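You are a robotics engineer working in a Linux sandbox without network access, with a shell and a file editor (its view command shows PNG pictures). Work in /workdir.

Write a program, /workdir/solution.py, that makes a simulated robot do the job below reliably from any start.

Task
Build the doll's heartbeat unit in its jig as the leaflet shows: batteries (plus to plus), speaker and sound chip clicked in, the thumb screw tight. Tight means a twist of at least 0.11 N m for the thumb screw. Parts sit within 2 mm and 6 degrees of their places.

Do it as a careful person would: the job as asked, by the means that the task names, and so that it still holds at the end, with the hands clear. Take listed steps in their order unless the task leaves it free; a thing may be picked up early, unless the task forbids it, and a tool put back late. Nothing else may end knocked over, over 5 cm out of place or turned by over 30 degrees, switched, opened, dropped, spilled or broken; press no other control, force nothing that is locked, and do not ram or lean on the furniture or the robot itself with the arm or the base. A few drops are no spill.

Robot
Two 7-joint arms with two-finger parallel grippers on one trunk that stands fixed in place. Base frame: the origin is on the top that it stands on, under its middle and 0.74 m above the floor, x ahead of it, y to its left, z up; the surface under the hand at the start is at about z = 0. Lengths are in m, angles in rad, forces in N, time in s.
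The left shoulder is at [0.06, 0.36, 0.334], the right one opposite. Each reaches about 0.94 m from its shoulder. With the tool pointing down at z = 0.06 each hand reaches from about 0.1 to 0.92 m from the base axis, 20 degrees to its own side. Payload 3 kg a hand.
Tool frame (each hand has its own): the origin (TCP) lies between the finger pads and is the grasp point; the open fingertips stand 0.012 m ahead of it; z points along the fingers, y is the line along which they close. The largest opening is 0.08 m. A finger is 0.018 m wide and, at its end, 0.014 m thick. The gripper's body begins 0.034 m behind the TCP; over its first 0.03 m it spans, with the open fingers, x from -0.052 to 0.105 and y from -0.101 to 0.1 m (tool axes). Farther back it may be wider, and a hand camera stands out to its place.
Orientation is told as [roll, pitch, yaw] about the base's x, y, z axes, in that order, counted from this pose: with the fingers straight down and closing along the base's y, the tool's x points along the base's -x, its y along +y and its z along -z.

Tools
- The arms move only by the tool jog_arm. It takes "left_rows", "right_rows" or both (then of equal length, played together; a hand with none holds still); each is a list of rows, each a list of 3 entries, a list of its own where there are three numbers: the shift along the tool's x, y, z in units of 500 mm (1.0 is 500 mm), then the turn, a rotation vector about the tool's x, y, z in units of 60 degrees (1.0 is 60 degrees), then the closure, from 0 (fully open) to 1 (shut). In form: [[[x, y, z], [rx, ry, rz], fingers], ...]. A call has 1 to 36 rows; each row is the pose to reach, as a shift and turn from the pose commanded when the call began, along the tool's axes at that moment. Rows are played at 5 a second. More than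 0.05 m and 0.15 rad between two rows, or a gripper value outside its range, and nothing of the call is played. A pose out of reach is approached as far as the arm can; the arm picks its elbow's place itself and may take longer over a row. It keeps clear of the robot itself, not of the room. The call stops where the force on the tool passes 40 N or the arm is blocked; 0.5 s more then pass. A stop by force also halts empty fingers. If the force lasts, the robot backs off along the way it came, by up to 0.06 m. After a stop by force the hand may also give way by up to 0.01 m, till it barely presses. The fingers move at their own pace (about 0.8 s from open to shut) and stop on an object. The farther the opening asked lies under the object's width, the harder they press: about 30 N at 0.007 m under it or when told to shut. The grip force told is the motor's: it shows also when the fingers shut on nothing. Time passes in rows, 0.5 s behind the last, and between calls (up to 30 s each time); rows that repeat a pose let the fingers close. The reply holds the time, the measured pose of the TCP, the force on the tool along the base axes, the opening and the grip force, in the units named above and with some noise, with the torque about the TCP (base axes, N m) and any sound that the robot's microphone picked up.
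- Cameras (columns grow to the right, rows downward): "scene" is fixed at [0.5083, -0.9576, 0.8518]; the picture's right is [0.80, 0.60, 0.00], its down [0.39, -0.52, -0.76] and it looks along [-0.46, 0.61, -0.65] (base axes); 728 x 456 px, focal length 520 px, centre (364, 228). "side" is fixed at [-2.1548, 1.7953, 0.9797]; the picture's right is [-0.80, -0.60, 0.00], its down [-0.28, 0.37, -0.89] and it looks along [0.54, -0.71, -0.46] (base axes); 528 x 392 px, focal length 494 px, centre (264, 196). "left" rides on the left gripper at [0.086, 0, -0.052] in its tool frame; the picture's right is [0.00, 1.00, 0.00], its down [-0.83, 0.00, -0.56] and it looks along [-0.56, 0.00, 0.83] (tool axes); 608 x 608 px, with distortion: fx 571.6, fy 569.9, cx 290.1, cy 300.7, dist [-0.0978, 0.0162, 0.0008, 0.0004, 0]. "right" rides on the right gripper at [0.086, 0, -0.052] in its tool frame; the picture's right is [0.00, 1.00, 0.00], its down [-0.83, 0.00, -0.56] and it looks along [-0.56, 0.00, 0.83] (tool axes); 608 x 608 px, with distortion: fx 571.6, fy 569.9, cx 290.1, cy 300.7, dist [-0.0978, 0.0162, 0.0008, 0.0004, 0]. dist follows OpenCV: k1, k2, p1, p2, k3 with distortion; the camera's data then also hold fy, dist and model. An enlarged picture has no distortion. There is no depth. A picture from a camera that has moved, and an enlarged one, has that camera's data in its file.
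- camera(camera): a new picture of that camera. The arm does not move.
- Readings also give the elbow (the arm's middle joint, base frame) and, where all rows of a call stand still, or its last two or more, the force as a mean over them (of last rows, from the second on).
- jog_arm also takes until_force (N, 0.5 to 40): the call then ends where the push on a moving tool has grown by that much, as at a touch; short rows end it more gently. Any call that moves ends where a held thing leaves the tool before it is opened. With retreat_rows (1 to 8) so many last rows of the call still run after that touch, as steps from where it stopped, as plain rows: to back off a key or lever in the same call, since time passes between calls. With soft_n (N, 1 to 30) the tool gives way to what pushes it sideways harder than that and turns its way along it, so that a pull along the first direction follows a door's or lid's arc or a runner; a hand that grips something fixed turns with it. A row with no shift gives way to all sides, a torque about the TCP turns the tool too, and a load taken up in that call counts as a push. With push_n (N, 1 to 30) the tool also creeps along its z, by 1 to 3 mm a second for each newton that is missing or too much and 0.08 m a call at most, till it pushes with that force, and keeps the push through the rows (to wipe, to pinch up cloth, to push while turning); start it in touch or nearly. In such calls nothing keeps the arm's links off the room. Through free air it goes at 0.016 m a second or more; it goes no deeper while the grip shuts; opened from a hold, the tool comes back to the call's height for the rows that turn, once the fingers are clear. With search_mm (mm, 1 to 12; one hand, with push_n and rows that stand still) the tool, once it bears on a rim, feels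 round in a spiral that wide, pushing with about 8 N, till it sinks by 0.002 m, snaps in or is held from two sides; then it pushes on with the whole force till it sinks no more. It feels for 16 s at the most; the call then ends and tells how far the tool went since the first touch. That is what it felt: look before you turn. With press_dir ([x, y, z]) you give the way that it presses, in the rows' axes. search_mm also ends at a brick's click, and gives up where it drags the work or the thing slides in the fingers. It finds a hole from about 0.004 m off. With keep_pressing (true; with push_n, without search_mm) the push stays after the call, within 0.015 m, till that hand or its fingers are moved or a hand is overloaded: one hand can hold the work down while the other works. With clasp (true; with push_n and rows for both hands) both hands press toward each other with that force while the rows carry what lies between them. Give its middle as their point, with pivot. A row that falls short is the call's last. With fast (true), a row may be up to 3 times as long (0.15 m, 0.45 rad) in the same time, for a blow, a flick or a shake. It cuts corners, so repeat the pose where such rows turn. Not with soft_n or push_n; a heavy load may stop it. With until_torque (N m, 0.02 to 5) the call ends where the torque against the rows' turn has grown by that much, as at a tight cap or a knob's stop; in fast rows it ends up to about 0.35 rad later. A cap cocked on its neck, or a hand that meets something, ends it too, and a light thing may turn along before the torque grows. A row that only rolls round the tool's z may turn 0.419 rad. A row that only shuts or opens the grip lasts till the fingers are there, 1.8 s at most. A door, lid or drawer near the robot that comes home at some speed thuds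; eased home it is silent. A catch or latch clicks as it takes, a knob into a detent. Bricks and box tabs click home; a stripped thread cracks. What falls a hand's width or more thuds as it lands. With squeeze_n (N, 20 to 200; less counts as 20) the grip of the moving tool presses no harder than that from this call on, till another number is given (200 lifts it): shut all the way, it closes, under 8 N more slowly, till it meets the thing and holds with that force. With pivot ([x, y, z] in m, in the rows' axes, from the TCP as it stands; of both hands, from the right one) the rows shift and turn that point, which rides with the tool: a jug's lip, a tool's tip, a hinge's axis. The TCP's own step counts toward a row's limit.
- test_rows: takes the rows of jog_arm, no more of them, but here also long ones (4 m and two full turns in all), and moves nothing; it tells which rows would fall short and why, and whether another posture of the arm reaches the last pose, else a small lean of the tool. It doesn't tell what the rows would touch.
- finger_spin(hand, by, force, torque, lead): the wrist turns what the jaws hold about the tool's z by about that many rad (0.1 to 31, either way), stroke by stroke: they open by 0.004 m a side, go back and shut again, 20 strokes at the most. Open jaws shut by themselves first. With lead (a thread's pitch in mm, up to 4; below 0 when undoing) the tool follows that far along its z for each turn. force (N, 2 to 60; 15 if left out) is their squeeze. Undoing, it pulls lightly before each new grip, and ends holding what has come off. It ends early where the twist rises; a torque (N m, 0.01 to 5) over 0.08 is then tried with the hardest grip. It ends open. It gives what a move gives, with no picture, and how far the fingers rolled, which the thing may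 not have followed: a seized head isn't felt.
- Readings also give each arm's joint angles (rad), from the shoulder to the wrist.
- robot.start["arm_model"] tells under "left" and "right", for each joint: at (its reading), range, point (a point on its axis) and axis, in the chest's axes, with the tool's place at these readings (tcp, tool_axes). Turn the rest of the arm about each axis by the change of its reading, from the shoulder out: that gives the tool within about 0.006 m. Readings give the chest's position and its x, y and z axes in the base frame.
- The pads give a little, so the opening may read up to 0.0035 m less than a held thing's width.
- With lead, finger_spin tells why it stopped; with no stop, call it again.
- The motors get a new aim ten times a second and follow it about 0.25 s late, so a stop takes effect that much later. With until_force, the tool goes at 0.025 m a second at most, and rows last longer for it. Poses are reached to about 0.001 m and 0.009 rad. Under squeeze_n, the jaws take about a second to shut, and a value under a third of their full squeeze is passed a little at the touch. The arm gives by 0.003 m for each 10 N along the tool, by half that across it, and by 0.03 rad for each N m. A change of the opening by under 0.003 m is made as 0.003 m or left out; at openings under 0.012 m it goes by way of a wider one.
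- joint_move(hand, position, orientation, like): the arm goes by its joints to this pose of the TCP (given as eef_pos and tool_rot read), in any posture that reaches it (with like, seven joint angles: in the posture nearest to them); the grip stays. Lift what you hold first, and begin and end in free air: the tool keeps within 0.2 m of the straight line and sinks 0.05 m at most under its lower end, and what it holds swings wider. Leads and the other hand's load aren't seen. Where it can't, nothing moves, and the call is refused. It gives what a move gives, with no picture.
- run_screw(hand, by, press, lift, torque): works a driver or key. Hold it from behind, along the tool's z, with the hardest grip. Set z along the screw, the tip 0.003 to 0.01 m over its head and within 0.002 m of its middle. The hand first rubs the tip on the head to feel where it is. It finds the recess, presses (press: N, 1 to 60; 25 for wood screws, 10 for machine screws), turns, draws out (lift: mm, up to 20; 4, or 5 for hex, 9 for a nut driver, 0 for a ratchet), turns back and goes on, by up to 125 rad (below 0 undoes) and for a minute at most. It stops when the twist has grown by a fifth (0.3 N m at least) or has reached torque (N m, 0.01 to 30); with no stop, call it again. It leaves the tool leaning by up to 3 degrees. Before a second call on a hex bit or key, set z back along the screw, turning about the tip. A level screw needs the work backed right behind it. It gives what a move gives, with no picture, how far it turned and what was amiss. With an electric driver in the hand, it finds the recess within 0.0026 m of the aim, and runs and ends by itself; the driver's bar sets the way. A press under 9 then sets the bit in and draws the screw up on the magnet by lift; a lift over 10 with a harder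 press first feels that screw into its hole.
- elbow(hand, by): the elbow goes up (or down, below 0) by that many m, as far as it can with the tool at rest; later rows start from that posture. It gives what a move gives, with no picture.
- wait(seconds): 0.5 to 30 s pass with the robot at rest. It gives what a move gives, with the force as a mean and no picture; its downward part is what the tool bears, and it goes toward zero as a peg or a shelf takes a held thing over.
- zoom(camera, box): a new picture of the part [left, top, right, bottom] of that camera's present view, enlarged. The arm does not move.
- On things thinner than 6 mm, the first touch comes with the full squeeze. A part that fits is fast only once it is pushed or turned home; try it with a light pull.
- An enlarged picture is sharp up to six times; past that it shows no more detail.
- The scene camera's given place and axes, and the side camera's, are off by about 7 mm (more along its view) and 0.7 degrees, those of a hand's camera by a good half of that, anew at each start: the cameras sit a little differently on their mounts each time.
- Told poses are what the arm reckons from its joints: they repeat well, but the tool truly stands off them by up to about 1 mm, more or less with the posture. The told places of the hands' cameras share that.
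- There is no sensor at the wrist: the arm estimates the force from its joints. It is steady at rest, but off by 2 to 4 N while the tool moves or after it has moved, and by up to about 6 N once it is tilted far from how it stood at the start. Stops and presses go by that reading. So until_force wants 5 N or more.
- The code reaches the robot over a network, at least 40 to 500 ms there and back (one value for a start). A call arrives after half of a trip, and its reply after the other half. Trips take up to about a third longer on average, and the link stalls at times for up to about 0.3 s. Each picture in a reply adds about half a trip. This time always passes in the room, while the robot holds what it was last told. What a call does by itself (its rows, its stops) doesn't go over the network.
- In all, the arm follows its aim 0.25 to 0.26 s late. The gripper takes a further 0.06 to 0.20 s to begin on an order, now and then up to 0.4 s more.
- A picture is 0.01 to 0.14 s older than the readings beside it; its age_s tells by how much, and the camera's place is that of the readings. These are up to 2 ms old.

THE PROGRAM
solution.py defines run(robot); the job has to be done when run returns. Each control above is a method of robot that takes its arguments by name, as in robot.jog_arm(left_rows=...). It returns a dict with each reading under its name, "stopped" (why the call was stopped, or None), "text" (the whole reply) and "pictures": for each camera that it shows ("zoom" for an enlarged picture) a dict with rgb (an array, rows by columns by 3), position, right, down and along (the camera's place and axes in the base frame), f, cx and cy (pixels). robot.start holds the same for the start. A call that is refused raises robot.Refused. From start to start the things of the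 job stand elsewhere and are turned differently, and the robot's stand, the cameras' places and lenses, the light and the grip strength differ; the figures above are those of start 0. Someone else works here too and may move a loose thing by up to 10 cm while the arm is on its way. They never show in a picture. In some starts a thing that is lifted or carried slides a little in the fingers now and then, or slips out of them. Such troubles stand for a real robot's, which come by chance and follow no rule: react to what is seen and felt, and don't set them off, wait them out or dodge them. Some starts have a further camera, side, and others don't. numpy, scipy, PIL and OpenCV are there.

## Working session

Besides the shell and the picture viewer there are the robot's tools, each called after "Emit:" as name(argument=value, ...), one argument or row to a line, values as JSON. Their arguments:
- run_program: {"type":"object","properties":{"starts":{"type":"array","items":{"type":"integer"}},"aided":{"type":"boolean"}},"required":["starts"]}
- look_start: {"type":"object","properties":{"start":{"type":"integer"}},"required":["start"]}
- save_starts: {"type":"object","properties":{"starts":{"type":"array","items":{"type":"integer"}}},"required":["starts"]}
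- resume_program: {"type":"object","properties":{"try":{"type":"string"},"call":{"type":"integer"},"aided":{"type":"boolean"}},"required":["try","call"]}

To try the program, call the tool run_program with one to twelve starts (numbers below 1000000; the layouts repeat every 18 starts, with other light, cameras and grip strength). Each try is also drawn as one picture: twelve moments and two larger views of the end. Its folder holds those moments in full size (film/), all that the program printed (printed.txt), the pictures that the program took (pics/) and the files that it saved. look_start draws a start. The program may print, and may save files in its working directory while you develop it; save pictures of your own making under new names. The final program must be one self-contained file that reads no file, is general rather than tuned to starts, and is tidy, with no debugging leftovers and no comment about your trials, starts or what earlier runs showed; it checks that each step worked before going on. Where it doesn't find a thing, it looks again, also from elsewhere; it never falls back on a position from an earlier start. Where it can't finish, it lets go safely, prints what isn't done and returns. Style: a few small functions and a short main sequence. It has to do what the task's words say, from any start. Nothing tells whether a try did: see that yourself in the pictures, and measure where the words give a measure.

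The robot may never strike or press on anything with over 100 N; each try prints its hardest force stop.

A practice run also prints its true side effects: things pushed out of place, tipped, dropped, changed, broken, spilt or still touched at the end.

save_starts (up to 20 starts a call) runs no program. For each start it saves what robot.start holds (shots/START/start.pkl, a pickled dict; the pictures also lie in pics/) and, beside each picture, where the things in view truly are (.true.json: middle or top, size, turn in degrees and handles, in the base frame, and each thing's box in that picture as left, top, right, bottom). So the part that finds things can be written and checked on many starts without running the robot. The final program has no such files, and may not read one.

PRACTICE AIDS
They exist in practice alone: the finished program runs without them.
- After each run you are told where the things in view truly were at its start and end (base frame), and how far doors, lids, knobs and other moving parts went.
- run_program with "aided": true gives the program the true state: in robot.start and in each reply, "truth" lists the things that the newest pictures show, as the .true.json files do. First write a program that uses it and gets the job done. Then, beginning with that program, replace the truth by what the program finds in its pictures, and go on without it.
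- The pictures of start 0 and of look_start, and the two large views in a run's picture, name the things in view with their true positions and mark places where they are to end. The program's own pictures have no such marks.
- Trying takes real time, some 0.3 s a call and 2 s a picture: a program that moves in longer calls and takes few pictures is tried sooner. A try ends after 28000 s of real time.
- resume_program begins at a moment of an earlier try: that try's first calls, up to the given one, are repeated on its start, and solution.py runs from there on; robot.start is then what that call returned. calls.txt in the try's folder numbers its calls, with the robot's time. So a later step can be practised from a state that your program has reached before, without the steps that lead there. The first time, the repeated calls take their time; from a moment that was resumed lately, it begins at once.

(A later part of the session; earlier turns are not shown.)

```bash
cd /workdir; ls; ls src dev; wc -l src/*.py solution.py
```

```text
__pycache__
dev
pics
runs
shots
solution.py
src
start0
dev:
cal3.pkl
ex1.py
ex10.py
ex11.py
ex2.py
ex3.py
ex4.py
ex5.py
ex6.py
ex7.py
ex8.py
ex9.py
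fitlib.py
g1.py
g10.py
g2.py
g3.py
g4.py
g5.py
g6.py
g7.py
g8.py
g9.py
k2.py
kin.py
lib0.py
lib1.py
lib2.py
models.py
mont.py
moved.py
o
pl.pkl
pr.pkl
r
s
x1.pkl

src:
build
cal.pkl
collect.py
crop.py
drop.py
e1.py
e2.py
e3.py
full.py
hook.py
off.py
old
p1_head.py
p2_shapes.py
p3_view.py
p4_hand.py
p4_old.py
p5_main.py
show.py
t1.py
t10.py
t11.py
t2.py
t3.py
t4.py
t4_0.pkl
t4_1.pkl
t4s.py
t5.py
t5_0.pkl
t5_1.pkl
t5s.py
t6.py
t7.py
t8.py
t9.py
    47 src/collect.py
    15 src/crop.py
    15 src/drop.py
    30 src/e1.py
    23 src/e2.py
    30 src/e3.py
     6 src/full.py
    79 src/hook.py
    29 src/off.py
    84 src/p1_head.py
   191 src/p2_shapes.py
   230 src/p3_view.py
   143 src/p4_hand.py
    78 src/p4_old.py
   319 src/p5_main.py
    25 src/show.py
    25 src/t1.py
    13 src/t10.py
     5 src/t11.py
    15 src/t2.py
    26 src/t3.py
    15 src/t4.py
     7 src/t4s.py
    25 src/t5.py
     6 src/t5s.py
    52 src/t6.py
     9 src/t7.py
     6 src/t8.py
    18 src/t9.py
  1061 solution.py
  2627 total
```

```bash
cd /workdir/src; cat p1_head.py p2_shapes.py
```

```text
"""Builds the doll's heartbeat unit in its jig, guided by the hand cameras.

Lengths are in mm and angles in degrees. A pose is a 4 x 4 matrix. In a part's own
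frame z is up and, once it is built in, y runs along the case toward the battery bay.
"""
import copy
from dataclasses import dataclass, replace
from itertools import product

import cv2
import numpy as np
from numpy.linalg import inv, norm
from scipy.spatial.transform import Rotation


class Trouble(Exception):
    """A step did not work out."""


# ---------------------------------------------------------------- poses

def pose(x=0.0, y=0.0, z=0.0, roll=0.0, pitch=0.0, yaw=0.0):
    matrix = np.eye(4)
    matrix[:3, :3] = Rotation.from_euler('xyz', [roll, pitch, yaw], degrees=True).as_matrix()
    matrix[:3, 3] = x, y, z
    return matrix


def poses(rows):
    """One pose for each row of x, y, z, roll, pitch and yaw."""
    matrices = np.tile(np.eye(4), (len(rows), 1, 1))
    matrices[:, :3, :3] = Rotation.from_euler('xyz', rows[:, 3:], degrees=True).as_matrix()
    matrices[:, :3, 3] = rows[:, :3]
    return matrices


def numbers(matrix):
    """The x, y, z, roll, pitch and yaw of a pose."""
    return np.r_[matrix[:3, 3], Rotation.from_matrix(matrix[:3, :3]).as_euler('xyz', degrees=True)]


def apply(matrix, points):
    return points @ np.swapaxes(matrix[..., :3, :3], -1, -2) + matrix[..., None, :3, 3]


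def turn_between(a, b):
    """The rotation vector from pose a to pose b, in a's axes (rad)."""
    return Rotation.from_matrix(a[:3, :3].T @ b[:3, :3]).as_rotvec()


def blend(a, b, share):
    between = a + (b - a) * share
    between[:3, :3] = a[:3, :3] @ Rotation.from_rotvec(turn_between(a, b) * share).as_matrix()
    return between


def steps(a, b, longest):
    """Poses along the straight way from a to b, short enough for rows."""
    count = int(np.ceil(max(1, norm((b - a)[:3, 3]) / longest, norm(turn_between(a, b)) / 0.14)))
    return [blend(a, b, (k + 1) / count) for k in range(count)]


def wrap(angle):
    return (angle + 180) % 360 - 180


def at_height(matrix, z):
    return pose(z=z - matrix[2, 3]) @ matrix


def heading(matrix):
    """The yaw of a part, or of a tool however it leans."""
    return np.degrees(np.arctan2(-matrix[0, 1], matrix[1, 1]))


def level(place):
    """The pose made level, unless it clearly leans."""
    return pose(*place[:3, 3], yaw=heading(place)) if place[2, 2] > np.cos(np.radians(3.5)) else place


DOWN = pose(pitch=180)      # the tool with its fingers straight down
FINGERTIP = 12.4            # how far the fingers reach beyond the TCP
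HIGH = 370                  # the TCP's height for long swings
CLEAR = 75                  # the TCP's height at which the empty fingers pass over all parts

# ---------------------------------------------------------------- shapes

class Shape:
    """What a thing looks like: points on its edges and spots of known colour.

    An edge row holds a point, the edge's direction, the normal of its face and how far that
    face may be turned toward the eye (little for the outline of a round side).
    A spot row holds a point, the normal of its face and the number of a colour.
    """

    def __init__(self, edges=(), spots=()):
        self.edges, self.spots = np.reshape(edges, (-1, 10)), np.reshape(spots, (-1, 7))

    def __add__(self, other):
        return Shape(np.r_[self.edges, other.edges], np.r_[self.spots, other.spots])

    def at(self, *args, **kwargs):
        return self.moved(pose(*args, **kwargs))

    def moved(self, matrix):
        e, s, turn = self.edges, self.spots, matrix[:3, :3].T
        return Shape(np.c_[apply(matrix, e[:, :3]), e[:, 3:6] @ turn, e[:, 6:9] @ turn, e[:, 9]],
                     np.c_[apply(matrix, s[:, :3]), s[:, 3:6] @ turn, s[:, 6]])


def join(shapes):
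    return sum(shapes, Shape())


def line(a, b, normal=(0, 0, 1), facing=1.0):
    a, b = np.array(a, float), np.array(b, float)
    shares = np.linspace(0.12, 0.88, int(np.clip(norm(b - a) / 2, 2, 14)))
    return Shape([[*(a + (b - a) * s), *(b - a) / norm(b - a), *normal, facing] for s in shares])


def spots(colour, xs, ys, z=0):
    return Shape(spots=[[x, y, z, 0, 0, 1, COLOURS.index(colour)] for x in xs for y in ys])


def rectangle(hx, hy, z=0, colour=None):
    corners = [(-hx, -hy, z), (hx, -hy, z), (hx, hy, z), (-hx, hy, z)]
    shape = join(line(corners[k - 1], corners[k]) for k in range(4))
    return shape + spots(colour, [-0.7 * hx, 0, 0.7 * hx], [-0.7 * hy, 0.7 * hy], z) if colour else shape


def box(hx, hy, bottom, top, colour):
    hz = (top - bottom) / 2
    faces = join((rectangle(hx, hy, hz, colour).at(roll=a) + rectangle(hx, hz, hy, colour).at(roll=a + 90)
                  + rectangle(hz, hy, hx, colour).at(pitch=a + 90)) for a in (0, 180))
    return faces.at(z=bottom + hz)


def around(shape, count):
    return join(shape.at(yaw=yaw) for yaw in np.arange(count) * 360 / count)


def circle(r, z=0, normal=(0, 0, 1)):
    return around(Shape([r, 0, z, 0, 1, 0, *normal, 1]), int(np.clip(3 * r, 12, 36)))


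def rim(r, z, up):
    return circle(r, z, (0, 0, up)) + circle(r, z, (1, 0, 0))


def tube(r, bottom, top, colour):
    outline = around(line((r, 0, bottom), (r, 0, top), (1, 0, 0), facing=0.1), 64)
    side = spots(colour, np.array([-0.3, 0, 0.3]) * (top - bottom), [0], r).at(z=(top + bottom) / 2, pitch=90)
    return outline + around(side, 12)


def mirrored(shape):
    """The shape in all four quadrants."""
    return join(shape.moved(np.diag([sx, sy, 1, 1.0])) for sx, sy in product((1, -1), repeat=2))


def overhung(shape, z):
    """What shows of a shape under something wider that begins at height z."""
    edges, spots = shape.edges[shape.edges[:, 2] < z], shape.spots[shape.spots[:, 2] < z]
    for rows, normals in (edges, edges[:, 6:9]), (spots, spots[:, 3:6]):
        normals[:, 2] -= 3 / (z - rows[:, 2])
        normals /= norm(normals, axis=1, keepdims=True)
    return Shape(edges, spots)


COLOURS = ['bench', 'dark', 'black', 'dim', 'metal', 'cream', 'pink', 'red', 'orange', 'gold', 'brass', 'green', 'blue']

JIG_SHAPE = (rectangle(44.8, 89.8, 7.3) + spots('cream', [-39], range(-36, 37, 6), 8) + mirrored(
    circle(3.7, 9.6).at(38, 82) + spots('dark', [10, 24], [10, 35, 60, 80], 8)
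    + line((0, 68.65, 11.7), (30, 68.65, 11.7)) + line((0, 73.25, 11.7), (34, 73.25, 11.7))
    + line((30, 23, 11.7), (30, 68, 11.7)) + line((34.6, 23, 11.7), (34.6, 73, 11.7))))

CASE_SHAPE = (rectangle(29.3, 67.9, 4) + rectangle(25.75, 64.3, 9.2) + rectangle(23.1, 61.65, 9.2)
              + join(circle(3.4, 10.5).at(x, y) for x, y in product((-15.5, 15.5), (-55, -13)))
              + circle(4.8, 28) + circle(1.95, 28) + spots('cream', [-24.4, 24.4], range(-60, 61, 20), 9.2)
              + join(spots('red', [x - 2.5, x, x + 2.5], [16.65], 4) + spots('red', [x], [14.15, 19.15], 4)
                     for x in (-10.25, 14.9)))

LID_SHAPE = (box(29.3, 67.8, 0.3, 27.6, 'pink') + circle(2.4, 27.7) + spots('red', [-4, 4], [28, 34, 40], 28))

BOARD_SHAPE = (rectangle(20, 26, 1.6) + circle(1.9, 1.6).at(-15.5, 21) + circle(1.9, 1.6).at(-15.5, -21)
               + (circle(11.3, 7.3) + circle(13.8, 7.3) + around(spots('dark', [12.5], [0], 7.3), 8)).at(2, 9.5)
               + (rectangle(11.85, 5.7, 5.6) + rectangle(9.3, 3.4, 5.6)).at(2, -15.4)
               + spots('green', [-18, 18], [-14, -7, 0, 14], 1.6) + spots('green', [-8, 12], [-24, 24.5], 1.6))

BATTERY_SHAPE = (tube(7.1, -24.5, 8, 'blue') + tube(7.1, 8, 23.5, 'orange') + circle(7.1, 8, (1, 0, 0))
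                 + rim(7, -25, -1) + rim(7, 24, 1)).at(z=7, roll=90)

SPEAKER_SHAPE = (tube(11, 1, 13, 'black') + circle(10.9, 0.8, (1, 0, 0)) + circle(10.9, 13, (1, 0, 0))
                 + circle(9.9, 14.3) + around(spots('metal', [3, 7], [0], 14), 8)
                 + (circle(9.9) + around(spots('dim', [3, 7], [0]), 8)).at(roll=180))

CHIP_BODY = box(10.9, 5.7, 5.2, 14.6, 'red')
CHIP_SHAPE = Shape(CHIP_BODY.edges[CHIP_BODY.edges[:, 2] > 6], CHIP_BODY.spots)     # a holder hides the rest
WHOLE_CHIP = CHIP_BODY + overhung(box(8.9, 2.9, 0, 5, 'gold'), 4.9)

SCREW_SHAPE = (tube(9.7, 9.6, 17.5, 'brass') + circle(9.6, 9.6, (1, 0, 0)) + circle(9.4, 17.9)
               + around(spots('gold', [3, 7], [0], 18), 6))
WHOLE_SCREW = (SCREW_SHAPE + circle(9.6, 9.6, (0, 0, -1)) + circle(9.6, 17.7, (1, 0, 0)) + rim(4.8, 6.2, -1)
               + tube(4.8, 6.2, 9.6, 'brass') + tube(1.9, 0, 6.2, 'brass') + circle(1.5, 0, (0, 0, -1)))


def fingers(width):
    """What the hand's camera sees of the fingers, in the tool's frame."""
    pad = (line((8.78, 9.5, -6), (8.78, 9.5, 8), (1, 0, 0)) + line((8.1, 0, 10.3), (8.1, 13, 10.3), (1, 0, 0))
           + spots('black', [-8.5, -3, 3], [2, 8], 8.8).at(pitch=90)).at(y=width / 2)
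    return pad + pad.moved(np.diag([1, -1, 1, 1.0]))


# ---------------------------------------------------------------- parts

@dataclass(frozen=True, eq=False)
class Part:
    name: str
    shape: Shape
    colour: str                 # its main colour
    size: tuple                 # half its width, half its length, its height
    symmetry: int = 360         # the least turn about z that changes nothing; 0 if it is round
    host: 'Part' = None         # what it goes into
    seat: np.ndarray = None     # its place in the host's frame
    grasp: np.ndarray = None    # the tool's place in its own frame, before pointing down
    width: float = 0            # its width between the fingers
    entered: float = 0          # the height over its seat under which it is past the rim
    clicks: bool = False
    rolls: bool = False         # whether it is round about its y
    lie: np.ndarray = None      # if it has toppled: where the upright part's frame is in this one
    passes: tuple = ()          # and how the hands hold it in turn to bring it upright

    def corners(self, place):
        x, y, z = self.size
        return apply(place, np.array(list(product((-x, x), (-y, y), (0, z)))))

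    def in_jig(self):
        return self.host.in_jig() @ self.seat if self.host else np.eye(4)


JIG = Part('jig', JIG_SHAPE, 'dark', (45, 90, 12))
CASE = Part('case', CASE_SHAPE, 'cream', (29.3, 68, 28), 360, JIG, pose(z=8), pose(z=28), 9.6, 1.8)
CASE_BY_SIDES = replace(CASE, grasp=pose(z=13.4, yaw=90), width=58.6)
BATTERIES = [Part(name, BATTERY_SHAPE, 'blue', (7, 25, 14), 360, CASE, pose(12.5 * side, 33.4, 4),
                  pose(2.5 * side, 0, 14), 50, 11, clicks=True, rolls=True)
             for name, side in (('first battery', 1), ('second battery', -1))]
BOARD = Part('board', BOARD_SHAPE, 'green', (20, 26, 7.3), 360, CASE, pose(0, -34, 10.5),
             pose(2, 8.5, 14.8, yaw=90), 27.6, 1.5)
CHIP = Part('sound chip', CHIP_SHAPE, 'red', (11, 6, 15), 180, BOARD, pose(2, -15.4, 2), pose(z=17, yaw=90), 22, 2.4, True)
SPEAKER = Part('speaker', SPEAKER_SHAPE, 'black', (11, 11, 14), 0, BOARD, pose(2, 9.5, 2.3), pose(z=16, yaw=90), 22, 3, True)
LID = Part('lid', LID_SHAPE, 'pink', (29.4, 68, 28), 360, CASE, pose(z=4), pose(z=21, yaw=90), 58.8, 2.5)
SCREW = Part('thumb screw', SCREW_SHAPE, 'gold', (10, 10, 18), 0, LID, pose(z=21), pose(z=20, yaw=90), 19.4, 4.7)


def toppled(part, shape, lie, grasp, width, *passes):
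    """A part as it may lie after a fall. It is picked up by one end, which leaves the other to the next hand."""
    on_head = lie[2, 2] < -0.9
    return replace(part, shape=shape.moved(lie), lie=lie, grasp=grasp, width=width, passes=passes,
                   size=(11, 11, apply(lie, shape.edges[:, :3])[:, 2].max()),
                   symmetry=part.symmetry if on_head else 360, rolls=not on_head and part.symmetry == 0)


CHIP_BY_TOP = replace(CHIP, grasp=pose(z=18.4, yaw=90))
SPEAKER_BY_TOP = replace(SPEAKER, grasp=pose(z=19.2, yaw=90))
SCREW_BY_TOP = replace(SCREW, grasp=pose(z=23, yaw=90))
SCREW_BY_COLLAR = replace(SCREW, shape=WHOLE_SCREW, grasp=pose(z=-3.4, roll=180, yaw=90), width=9.6)
TOPPLED = {
    CHIP: [toppled(CHIP, WHOLE_CHIP, pose(0, -8, 6, roll=-90), pose(0, -13, 13.8, yaw=90), 18, CHIP_BY_TOP),
           toppled(CHIP, WHOLE_CHIP, pose(0, 0, 15, roll=180), pose(0, 0, 23.2, yaw=90), 18, CHIP_BY_TOP)],
    SPEAKER: [toppled(SPEAKER, SPEAKER_SHAPE, pose(0, -7, 11, roll=-90), pose(0, -10.7, 14.3, yaw=90), 22, SPEAKER_BY_TOP),
              toppled(SPEAKER, SPEAKER_SHAPE, pose(0, 0, 14, roll=180), pose(0, 0, 21.2, yaw=90), 22, SPEAKER_BY_TOP)],
    SCREW: [toppled(SCREW, WHOLE_SCREW, pose(0, -12, 10, roll=-90), pose(0, -12.2, 13.8, yaw=90), 9.6, SCREW_BY_TOP),
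            toppled(SCREW, WHOLE_SCREW, pose(0, 0, 18, roll=180), pose(0, 0, 21.5, yaw=90), 9.6, SCREW_BY_TOP),
            toppled(SCREW, WHOLE_SCREW, pose(0, -9, 1.3, roll=-50), pose(0, 7.5, 19.5, yaw=-90), 19.4,
                    SCREW_BY_COLLAR, SCREW_BY_TOP)]}
```

```bash
cd /workdir/src; cat p3_view.py p4_hand.py
```

```text
# ---------------------------------------------------------------- seeing

def camera_pose(picture):
    matrix = pose(*np.multiply(picture['position'], 1000))
    axes = np.transpose([picture['right'], picture['down'], picture['along']])
    matrix[:3, :3] = Rotation.from_matrix(axes).as_matrix()
    return matrix


def colour_maps(rgb, grey):
    """For each of COLOURS, where the picture has it; grey is the colour of the bench."""
    hue, sat, val = cv2.split(cv2.cvtColor(cv2.GaussianBlur(rgb, (0, 0), 0.7) / np.float32(grey), cv2.COLOR_RGB2HSV))
    reddish = (hue > 325) | (hue < 15)
    maps = dict(dark=(val < 0.82) & (sat < 0.3), black=(val < 0.55) & (sat < 0.4),
                dim=(val < 0.72) & (sat < 0.4), metal=(val > 0.72) & ((sat < 0.2) | (hue > 15) & (hue < 62)),
                cream=(val > 1.25) & (sat < 0.2),
                bench=(val > 0.55) & (val < 1.3) & (sat < 0.18),
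                pink=reddish & (sat > 0.09) & (sat < 0.48), red=reddish & (sat > 0.42),
                orange=(hue > 15) & (hue < 33) & (sat > 0.64),
                gold=((hue > 39.5) & (sat > 0.45) | (hue > 32) & (sat > 0.66)) & (hue < 62),
                brass=(hue > 12) & (hue < 62) & (sat > 0.6),
                green=(hue > 90) & (hue < 165) & (sat > 0.16), blue=(hue > 205) & (hue < 245) & (sat > 0.25))
    return np.array([maps[name] for name in COLOURS])


class View:
    """A picture of a hand's camera, freed of distortion, and where it was taken."""

    def __init__(self, picture, hand):
        self.hand, self.tool, self.width = hand, hand.tool, hand.width
        self.focus = np.array([picture['f'], picture.get('fy', picture['f'])])
        self.centre = np.array([picture['cx'], picture['cy']]) - 0.5
        lens = np.array([[self.focus[0], 0, self.centre[0]], [0, self.focus[1], self.centre[1]], [0, 0, 1]])
        maps = cv2.initUndistortRectifyMap(lens, np.array(picture.get('dist', [0.0] * 5), float), None, lens,
                                           picture['rgb'].shape[1::-1], cv2.CV_32FC1)
        self.rgb = cv2.remap(picture['rgb'], *maps, cv2.INTER_CUBIC).astype(np.float32)
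        if hand.grey is None:
            hand.grey = np.median(self.rgb.reshape(-1, 3), axis=0)
        self.colours = colour_maps(self.rgb, hand.grey)
        self.light = np.sqrt(np.maximum(self.rgb, 0) + 4)
        smooth = cv2.GaussianBlur(self.light, (0, 0), 1)
        slope = np.gradient(smooth, axis=1) + 1j * np.gradient(smooth, axis=0)
        self.grain = (slope ** 2).sum(2) / ((abs(slope) ** 2).sum(2) + 0.1)
        self.clear = np.pad(np.ones(np.subtract(self.rgb.shape[:2], 8), np.uint8), 4)

    @property
    def camera(self):
        return self.tool @ self.hand.mount

    def pixels(self, points):
        """Where points, given in the camera's frame, lie in the picture."""
        return points[..., :2] / np.maximum(points[..., 2:], 1) * self.focus + self.centre

    def without(self, *bodies):
        """The same view, blind where these bodies (their corners in the base frame) are."""
        view = copy.copy(self)
        view.clear = self.clear.copy()
        for corners in bodies:
            cv2.fillConvexPoly(view.clear, cv2.convexHull(np.int32(self.pixels(apply(inv(self.camera), corners)))), 0)
        return view

    def without_fingers(self):
        finger = np.array([(x, self.width / 2 + y, z) for x in (-10, 10)
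                           for y, z in ((-0.5, 11), (14, 11), (-0.5, -25), (26, -25))])
        return self.without(apply(self.tool, finger), apply(self.tool, finger * [1, -1, 1]))

    def on_level(self, pixels, z):
        """The points at height z that these pixels show."""
        camera = self.camera
        rays = np.c_[(pixels - self.centre) / self.focus, np.ones(len(pixels))] @ camera[:3, :3].T
        return camera[:3, 3] + rays * (z - camera[2, 3]) / rays[:, 2:]

    def index(self, pixels):
        u, v = np.moveaxis(np.rint(pixels).astype(int), -1, 0)
        return v.clip(0, len(self.clear) - 1), u.clip(0, self.clear.shape[1] - 1)

    def sees(self, points):
        return self.clear[self.index(self.pixels(apply(inv(self.camera), points)))] > 0

    def bare(self, points):
        """For each point, whether the bench is seen through it."""
        at = self.index(self.pixels(apply(inv(self.camera), points)))
        return self.colours[COLOURS.index('bench')][at] & (self.clear[at] > 0)

    def project(self, rows, normals, place):
        """Pixels of a shape's rows at one or many places before the camera, and how they face it."""
        points = apply(place, rows[:, :3])
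        eye = inv(place)[..., None, :3, 3] - rows[:, :3]
        return points, (eye * normals).sum(-1) / norm(eye, axis=-1)

    def edge_pixels(self, edges, place):
        """Pixels and unit normals of edge points, and which of them face the camera."""
        points, facing = self.project(edges, edges[:, 6:9], place)
        pixels = self.pixels(points)
        along = self.pixels(apply(place, edges[:, :3] + 0.1 * edges[:, 3:6])) - pixels
        across = along[..., ::-1] * [-1, 1] / (norm(along, axis=-1, keepdims=True) + 1e-9)
        return pixels, across, (facing > 0) & (facing <= edges[:, 9])

    def likeness(self, shape, places, blur):
        """How well the picture shows the shape at each of many places before the camera, 0 to 1."""
        grain = cv2.GaussianBlur(np.float32(np.dstack([self.grain.real, self.grain.imag])), (0, 0), blur)
        pixels, across, shown = self.edge_pixels(shape.edges, places)
        at = self.index(pixels)
        doubled = np.stack([across[..., 0] ** 2 - across[..., 1] ** 2, 2 * across.prod(-1)], -1)
        agree = np.tanh((grain[at] * doubled).sum(-1) * (1 + blur))
        score = (np.where(self.clear[at], agree, 0.3) * shown).sum(1) / np.maximum(shown.sum(1), 1)
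        points, facing = self.project(shape.spots, shape.spots[:, 3:6], places)
        at, shown = self.index(self.pixels(points)), facing > 0.25
        agree = np.where(self.clear[at], self.colours[(shape.spots[:, 6].astype(int), *at)], 0.3)
        return (score + (agree * shown).sum(1) / np.maximum(shown.sum(1), 1)) / 2

    def shows(self, shape, where):
        """The likeness of what is not hidden of a shape at one pose in the base frame."""
        edges, spots = (rows[self.sees(apply(where, rows[:, :3]))] for rows in (shape.edges, shape.spots))
        return self.likeness(Shape(edges, spots), inv(self.camera) @ where[None], 1)[0]

    def nearest_edges(self, pixels, across, reach):
        """Looks across each edge point for the picture's edge; gives its offset and strength."""
        smooth = cv2.GaussianBlur(self.light, (0, 0), max(0.8, reach / 5))
        steps = np.arange(-reach - 1, reach + 1.01, 0.25)
        samples = pixels[:, None] + across[:, None] * steps[:, None]
        profile = sum(cv2.remap(smooth, np.float32(samples + across[:, None, ::-1] * [shift, -shift]), None,
                                cv2.INTER_LINEAR) for shift in (-1.5, 0, 1.5)) / 3
        slope, steps = norm(profile[:, 8:] - profile[:, :-8], axis=2), steps[4:-4]
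        best = (slope * np.exp(-0.5 * (steps / reach) ** 2)).argmax(1).clip(1, len(steps) - 2)
        before, peak, after = (slope[np.arange(len(best)), best + k] for k in (-1, 0, 1))
        offset = steps[best] + 0.125 * np.clip((before - after) / (before - 2 * peak + after - 1e-9), -2, 2)
        return offset, np.where((peak > before) | (best > 1), peak, 0) * (best < len(steps) - 2)


def fit_edges(sights, slack, reaches, values):
    """Finds the numbers that bring shapes onto the edges in pictures.

    A sight is a view, a shape, and a function from the numbers to the shape's place before
    the camera. slack is how far each number is expected to stray from 0.
    Gives the numbers and the share of the edge points that were found again.
    """
    for reach in reaches:
        matches, count = [], 0
        for view, shape, place in sights:
            pixels, across, shown = view.edge_pixels(shape.edges, place(values))
            shown &= view.clear[view.index(pixels)] > 0
            if shown.any():
                offset, strength = view.nearest_edges(pixels[shown], across[shown], reach)
                found = np.flatnonzero(shown)[strength > 0.15]
                target = (pixels[found] * across[found]).sum(1) + offset[strength > 0.15]
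                matches.append((view, place, shape.edges[found, :3], across[found], target))
                count += shown.sum()

        def misses(trial):
            return np.concatenate([(view.pixels(apply(place(trial), points)) * across).sum(1) - target
                                   for view, place, points, across, target in matches] + [[]])

        for _ in range(3):
            miss = misses(values)
            weight = 1 / (1 + (miss / (reach / 4)) ** 2) * 60 / max(count, 60) / (reach / 4) ** 2
            slopes = np.transpose([(misses(values + 1e-3 * d) - miss) * 1e3 for d in np.diag(slack)])
            step = np.linalg.solve(slopes.T * weight @ slopes + np.eye(len(slack)),
                                   slopes.T @ (weight * miss) + values / slack)
            values = values - step * slack
    return values, (abs(misses(values)) < 1).sum() / max(count, 20)


def search(views, shape, guesses, spread):
    """Climbs from many guesses of a shape's pose to the one that the pictures bear out best."""
    def scores(places, blur):
        return np.concatenate([np.mean([view.likeness(shape, inv(view.camera) @ chunk, blur) for view in views], 0)
                               for chunk in np.array_split(places, len(places) // 3000 + 1)])

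    random, some = np.random.default_rng(0), guesses[::len(guesses) // 40 + 1]
    shown = np.any([view.edge_pixels(shape.edges, inv(view.camera) @ some)[2] for view in views], axis=(0, 1))
    shape = Shape(shape.edges[shown][::shown.sum() // 200 + 1], shape.spots)
    blur = max(spread[:3]) * views[0].focus[0] / np.median((inv(views[0].camera) @ some)[:, 2, 3]) / 2
    for scale in (1, 0.6, 0.35, 0.2, 0.12):
        if len(guesses) < 500:
            jitter = poses(random.normal(size=(1000, 6)) * spread * scale)
            guesses = np.r_[guesses, guesses[np.arange(1000) % len(guesses)] @ jitter]
        guesses = guesses[np.argsort(-scores(guesses, max(blur * scale, 1)))[:40]]
    return guesses[0], scores(guesses[:1], 1)[0]


def measure(views, part, guess, slack, least=0.5):
    """The exact pose of a part that lies within about slack of a guess."""
    slack = np.array(slack, float) * [1, 1, 1, 1, not part.rolls, part.symmetry > 0] + 1e-3
    start, _ = search(views, part.shape, guess[None], slack)
    offset = numbers(inv(guess) @ start)
    sights = [(view, part.shape, lambda d, view=view: inv(view.camera) @ guess @ pose(*d)) for view in views]
    values, share = fit_edges(sights, slack, (4, 3, 2, 2), offset)
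    found = guess @ pose(*values)
    if views[-1].shows(part.shape, found) < least:
        raise Trouble(f'the {part.name} is not where it should be')
    return found


def scan(view, part, farthest):
    """The pose that looks most like the part in a picture taken from above, or None."""
    step, least = (3, 0.05) if part.size[1] < 30 else (6, 0.4)
    stride = int(step * view.focus[0] / view.camera[2, 3])
    near = cv2.blur(np.float32(view.colours[COLOURS.index(part.colour)] * view.clear), (5 * stride, 5 * stride))
    pixels = np.argwhere(near[::stride, ::stride] > least)[:, ::-1] * stride
    rows = [[x, y, 5, 0, 0, yaw] for x, y, _ in view.on_level(pixels, 5 + part.size[2]) if x < farthest
            for yaw in range(0, part.symmetry or 1, 12)]
    if not rows:
        return None
    return search([view], part.shape, poses(np.array(rows)), np.array([step] * 3 + [0, 0, 8 * (part.symmetry > 0)]))[0]


def spot(views, part, farthest):
    """Where the pictures from above agree best that the part lies, and how alike it looks there."""
    best = None, 0
    for guess in [scan(view, part, farthest) for view in views]:
        showing = [] if guess is None else [view for view in views if view.sees(guess[:3, 3])]
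        if len(showing) > 1:
            found = search(showing, part.shape, guess[None], np.array([3, 3, 6, 0, 0, 3 * (part.symmetry > 0)]))
            best = max(best, found, key=lambda pair: pair[1])
    return best


def tell_lie(views, ways, place):
    """Which of the ways to lie fits close pictures of a rough place best, and the pose in that way."""
    results = []
    for way in ways:
        rows = product((-4, 0, 4), (-4, 0, 4), range(-12, 13, 4), [0], [0], range(0, way.symmetry or 1, 12))
        guesses = poses(np.array(list(rows)) + np.r_[place[:3, 3], 0, 0, 0])
        spread = np.array([3, 3, 3, 2, 2 * (not way.rolls), 8 * (way.symmetry > 0)])
        found, likeness = search(views, way.shape, guesses, spread)
        detail, sunk = np.log(len(way.shape.edges)), max(-1 - found[2, 3], 0)
        results.append((likeness + 0.12 * detail - 0.05 * sunk, way, found))
    return max(results, key=lambda result: result[0])[1:]


# ---------------------------------------------------------------- arms

class Hand:
    """One arm with its gripper and camera."""

    def __init__(self, robot, name):
        self.robot, self.name = robot, name
        self.side = 1 if name == 'right' else -1
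        self.shoulder = np.array([60.0, -360.0 * self.side])
        self.rest = pose(300, -680 * self.side, HIGH, yaw=-30 * self.side) @ DOWN
        self.clicked, self.grey = False, None
        self.read(robot.start)
        self.aim, self.opening = self.tool.copy(), 80.0
        self.mount = inv(self.tool) @ camera_pose(robot.start['pictures'][name])

    def read(self, reply):
        self.tool = pose(*np.multiply(reply[self.name + '_eef_pos'], 1000),
                         *np.degrees(reply[self.name + '_tool_rot'])) @ DOWN
        self.width = reply[self.name + '_grip_width'] * 1000
        self.stopped = reply.get('stopped') or ''
        self.clicked |= 'heard: snap' in reply.get('text', '')

    @property
    def holding(self):
        return self.opening == 0 and self.width > 2

    def bearing(self, goal):
        x, y = goal[:2, 3] - self.shoulder
        return np.degrees(np.arctan2(y, x))

    def twist(self, goal):
        """How far the wrist is from the middle of its range at this pose."""
        return wrap(heading(goal) - self.bearing(goal) - 45 * self.side)

    def strain(self, goal):
        """Little for an easy pose; more near the arm's limits, or with the hand out by the leaflet or the mast."""
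        distance, twist = norm(goal[:2, 3] - self.shoulder), abs(self.twist(goal))
        ends = apply(goal, np.array([[110, 0, -60], [0, 100, -60], [0, -100, -60]]))[:, :2]
        return (max(320 - distance, distance - 760, 10 * (twist - 150), twist / 50)
                + np.maximum(ends[:, 0] - 440, 75 - norm(ends - [25, 0], axis=1)).clip(0).sum())

    def play(self, path, **options):
        """Plays a list of poses and keeps track of the pose that the arm aims at."""
        closure = float(np.clip(1 - self.opening / 80, 0, 1))
        for first in range(0, len(path), 36):
            rows = [[((inv(self.aim) @ p)[:3, 3] / 500).tolist(),
                     (turn_between(self.aim, p) * 3 / np.pi).tolist(), closure] for p in path[first:first + 36]]
            self.read(self.robot.jog_arm(**{self.name + '_rows': rows}, **options))
            if 'line' in self.stopped:
                way = (path[-1] - self.aim)[:3, 3]
                self.aim = blend(self.aim, path[-1], (self.tool - self.aim)[:3, 3] @ way / (way @ way + 1e-9))
                return
            if self.stopped:
                self.aim = self.tool.copy()
                return
            self.aim = path[first:first + 36][-1]

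    def move(self, *goals):
        """Goes through free air along straight lines, and learns from how far off it ends."""
        pace = 15 if self.holding else 35
        for way in goals, goals[-1:]:
            self.play([p for a, b in zip((self.aim,) + way, way) for p in steps(a, b, pace)] + [way[-1]])
            if self.stopped:
                break
            if norm((self.tool - self.aim)[:3, 3]) < 4:
                self.aim = blend(self.aim, self.tool, 0.4)
                return
            self.aim = self.tool.copy()
        raise Trouble(f'the {self.name} arm did not get through')

    def travel(self, goal, z=0):
        """Goes up to z, round the shoulder and down to a pose, turning the wrist the way that it can go."""
        start, end = at_height(self.aim, max(z, self.aim[2, 3])), at_height(goal, max(z, goal[2, 3]))
        sweep, turn = self.bearing(end) - self.bearing(start), self.twist(end) - self.twist(start)

        def swept(tool, share):
            return pose(*self.shoulder, yaw=sweep * share) @ pose(*-self.shoulder) @ tool @ pose(yaw=-turn * share)

        shares = np.linspace(0, 1, 2 + int(max(abs(sweep) / 15, abs(turn) / 90)))
        self.move(*[blend(swept(start, share), swept(end, share - 1), share) for share in shares], goal)

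    def swing(self, goal):
        """Goes by the joints to a high pose, with the elbow up."""
        x, y, z, *angles = numbers(goal @ DOWN)
        shoulder, wrist = np.radians([self.side * self.bearing(goal), -self.side * self.twist(goal) - 45])
        like = [shoulder, 0, 0, 2.3, 0, 0.9, wrist] if goal[2, 2] < -0.75 else [0.6, 0, 0, 2.6, 1.8, 0.9, -2.5]
        try:
            self.read(self.robot.joint_move(hand=self.name, position=[x / 1000, y / 1000, z / 1000],
                                            orientation=np.radians(angles).tolist(), like=like))
        except self.robot.Refused:
            return self.travel(goal)
        self.aim = self.tool.copy()
        if self.stopped:
            raise Trouble(f'the {self.name} arm did not get through')

    def probe(self, goal, force=6, step=2):
        """Goes straight to a pose or until it feels a push."""
        self.play(steps(self.aim, goal, step), until_force=force)

    def lower(self, z, force=6, step=2):
        self.probe(at_height(self.aim, z), force, step)

    def feel(self):
        """Feels round with a light push until what the hand holds sinks in."""
        self.play([self.aim] * 2, push_n=8, search_mm=2)
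        self.aim = self.tool.copy()

    def rise(self, z):
        self.move(at_height(self.aim, max(z, self.aim[2, 3])))

    def grip(self, opening):
        self.opening = opening
        self.play([self.aim])

    def spin(self, by, torque):
        """Turns the thumb screw stroke by stroke; tells whether the twist reached the torque."""
        self.read(self.robot.finger_spin(hand=self.name, by=by, lead=0.7, torque=torque))
        self.aim, self.opening = self.tool.copy(), self.width
        return 'rose to the torque' in self.stopped

    def picture(self):
        return View(self.robot.camera(camera=self.name)['pictures'][self.name], self)

    def look(self):
        return self.picture().without_fingers()

    def look_across(self, goal, z):
        """A picture from height z over a pose, with the hand turned a quarter turn from it."""
        self.travel(min((at_height(goal, z) @ pose(yaw=yaw) for yaw in (90, -90)), key=self.strain), z)
        return self.look()

    def look_round(self, goal):
        """Two pictures from different sides, the last as the hand will come to a pose."""
        self.opening = 80
        first = self.look_across(goal, 100)
        self.travel(at_height(goal, CLEAR))
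        return [first, self.look()]

    def let_go(self):
        self.grip(self.width + 10)
        self.rise(CLEAR)
```

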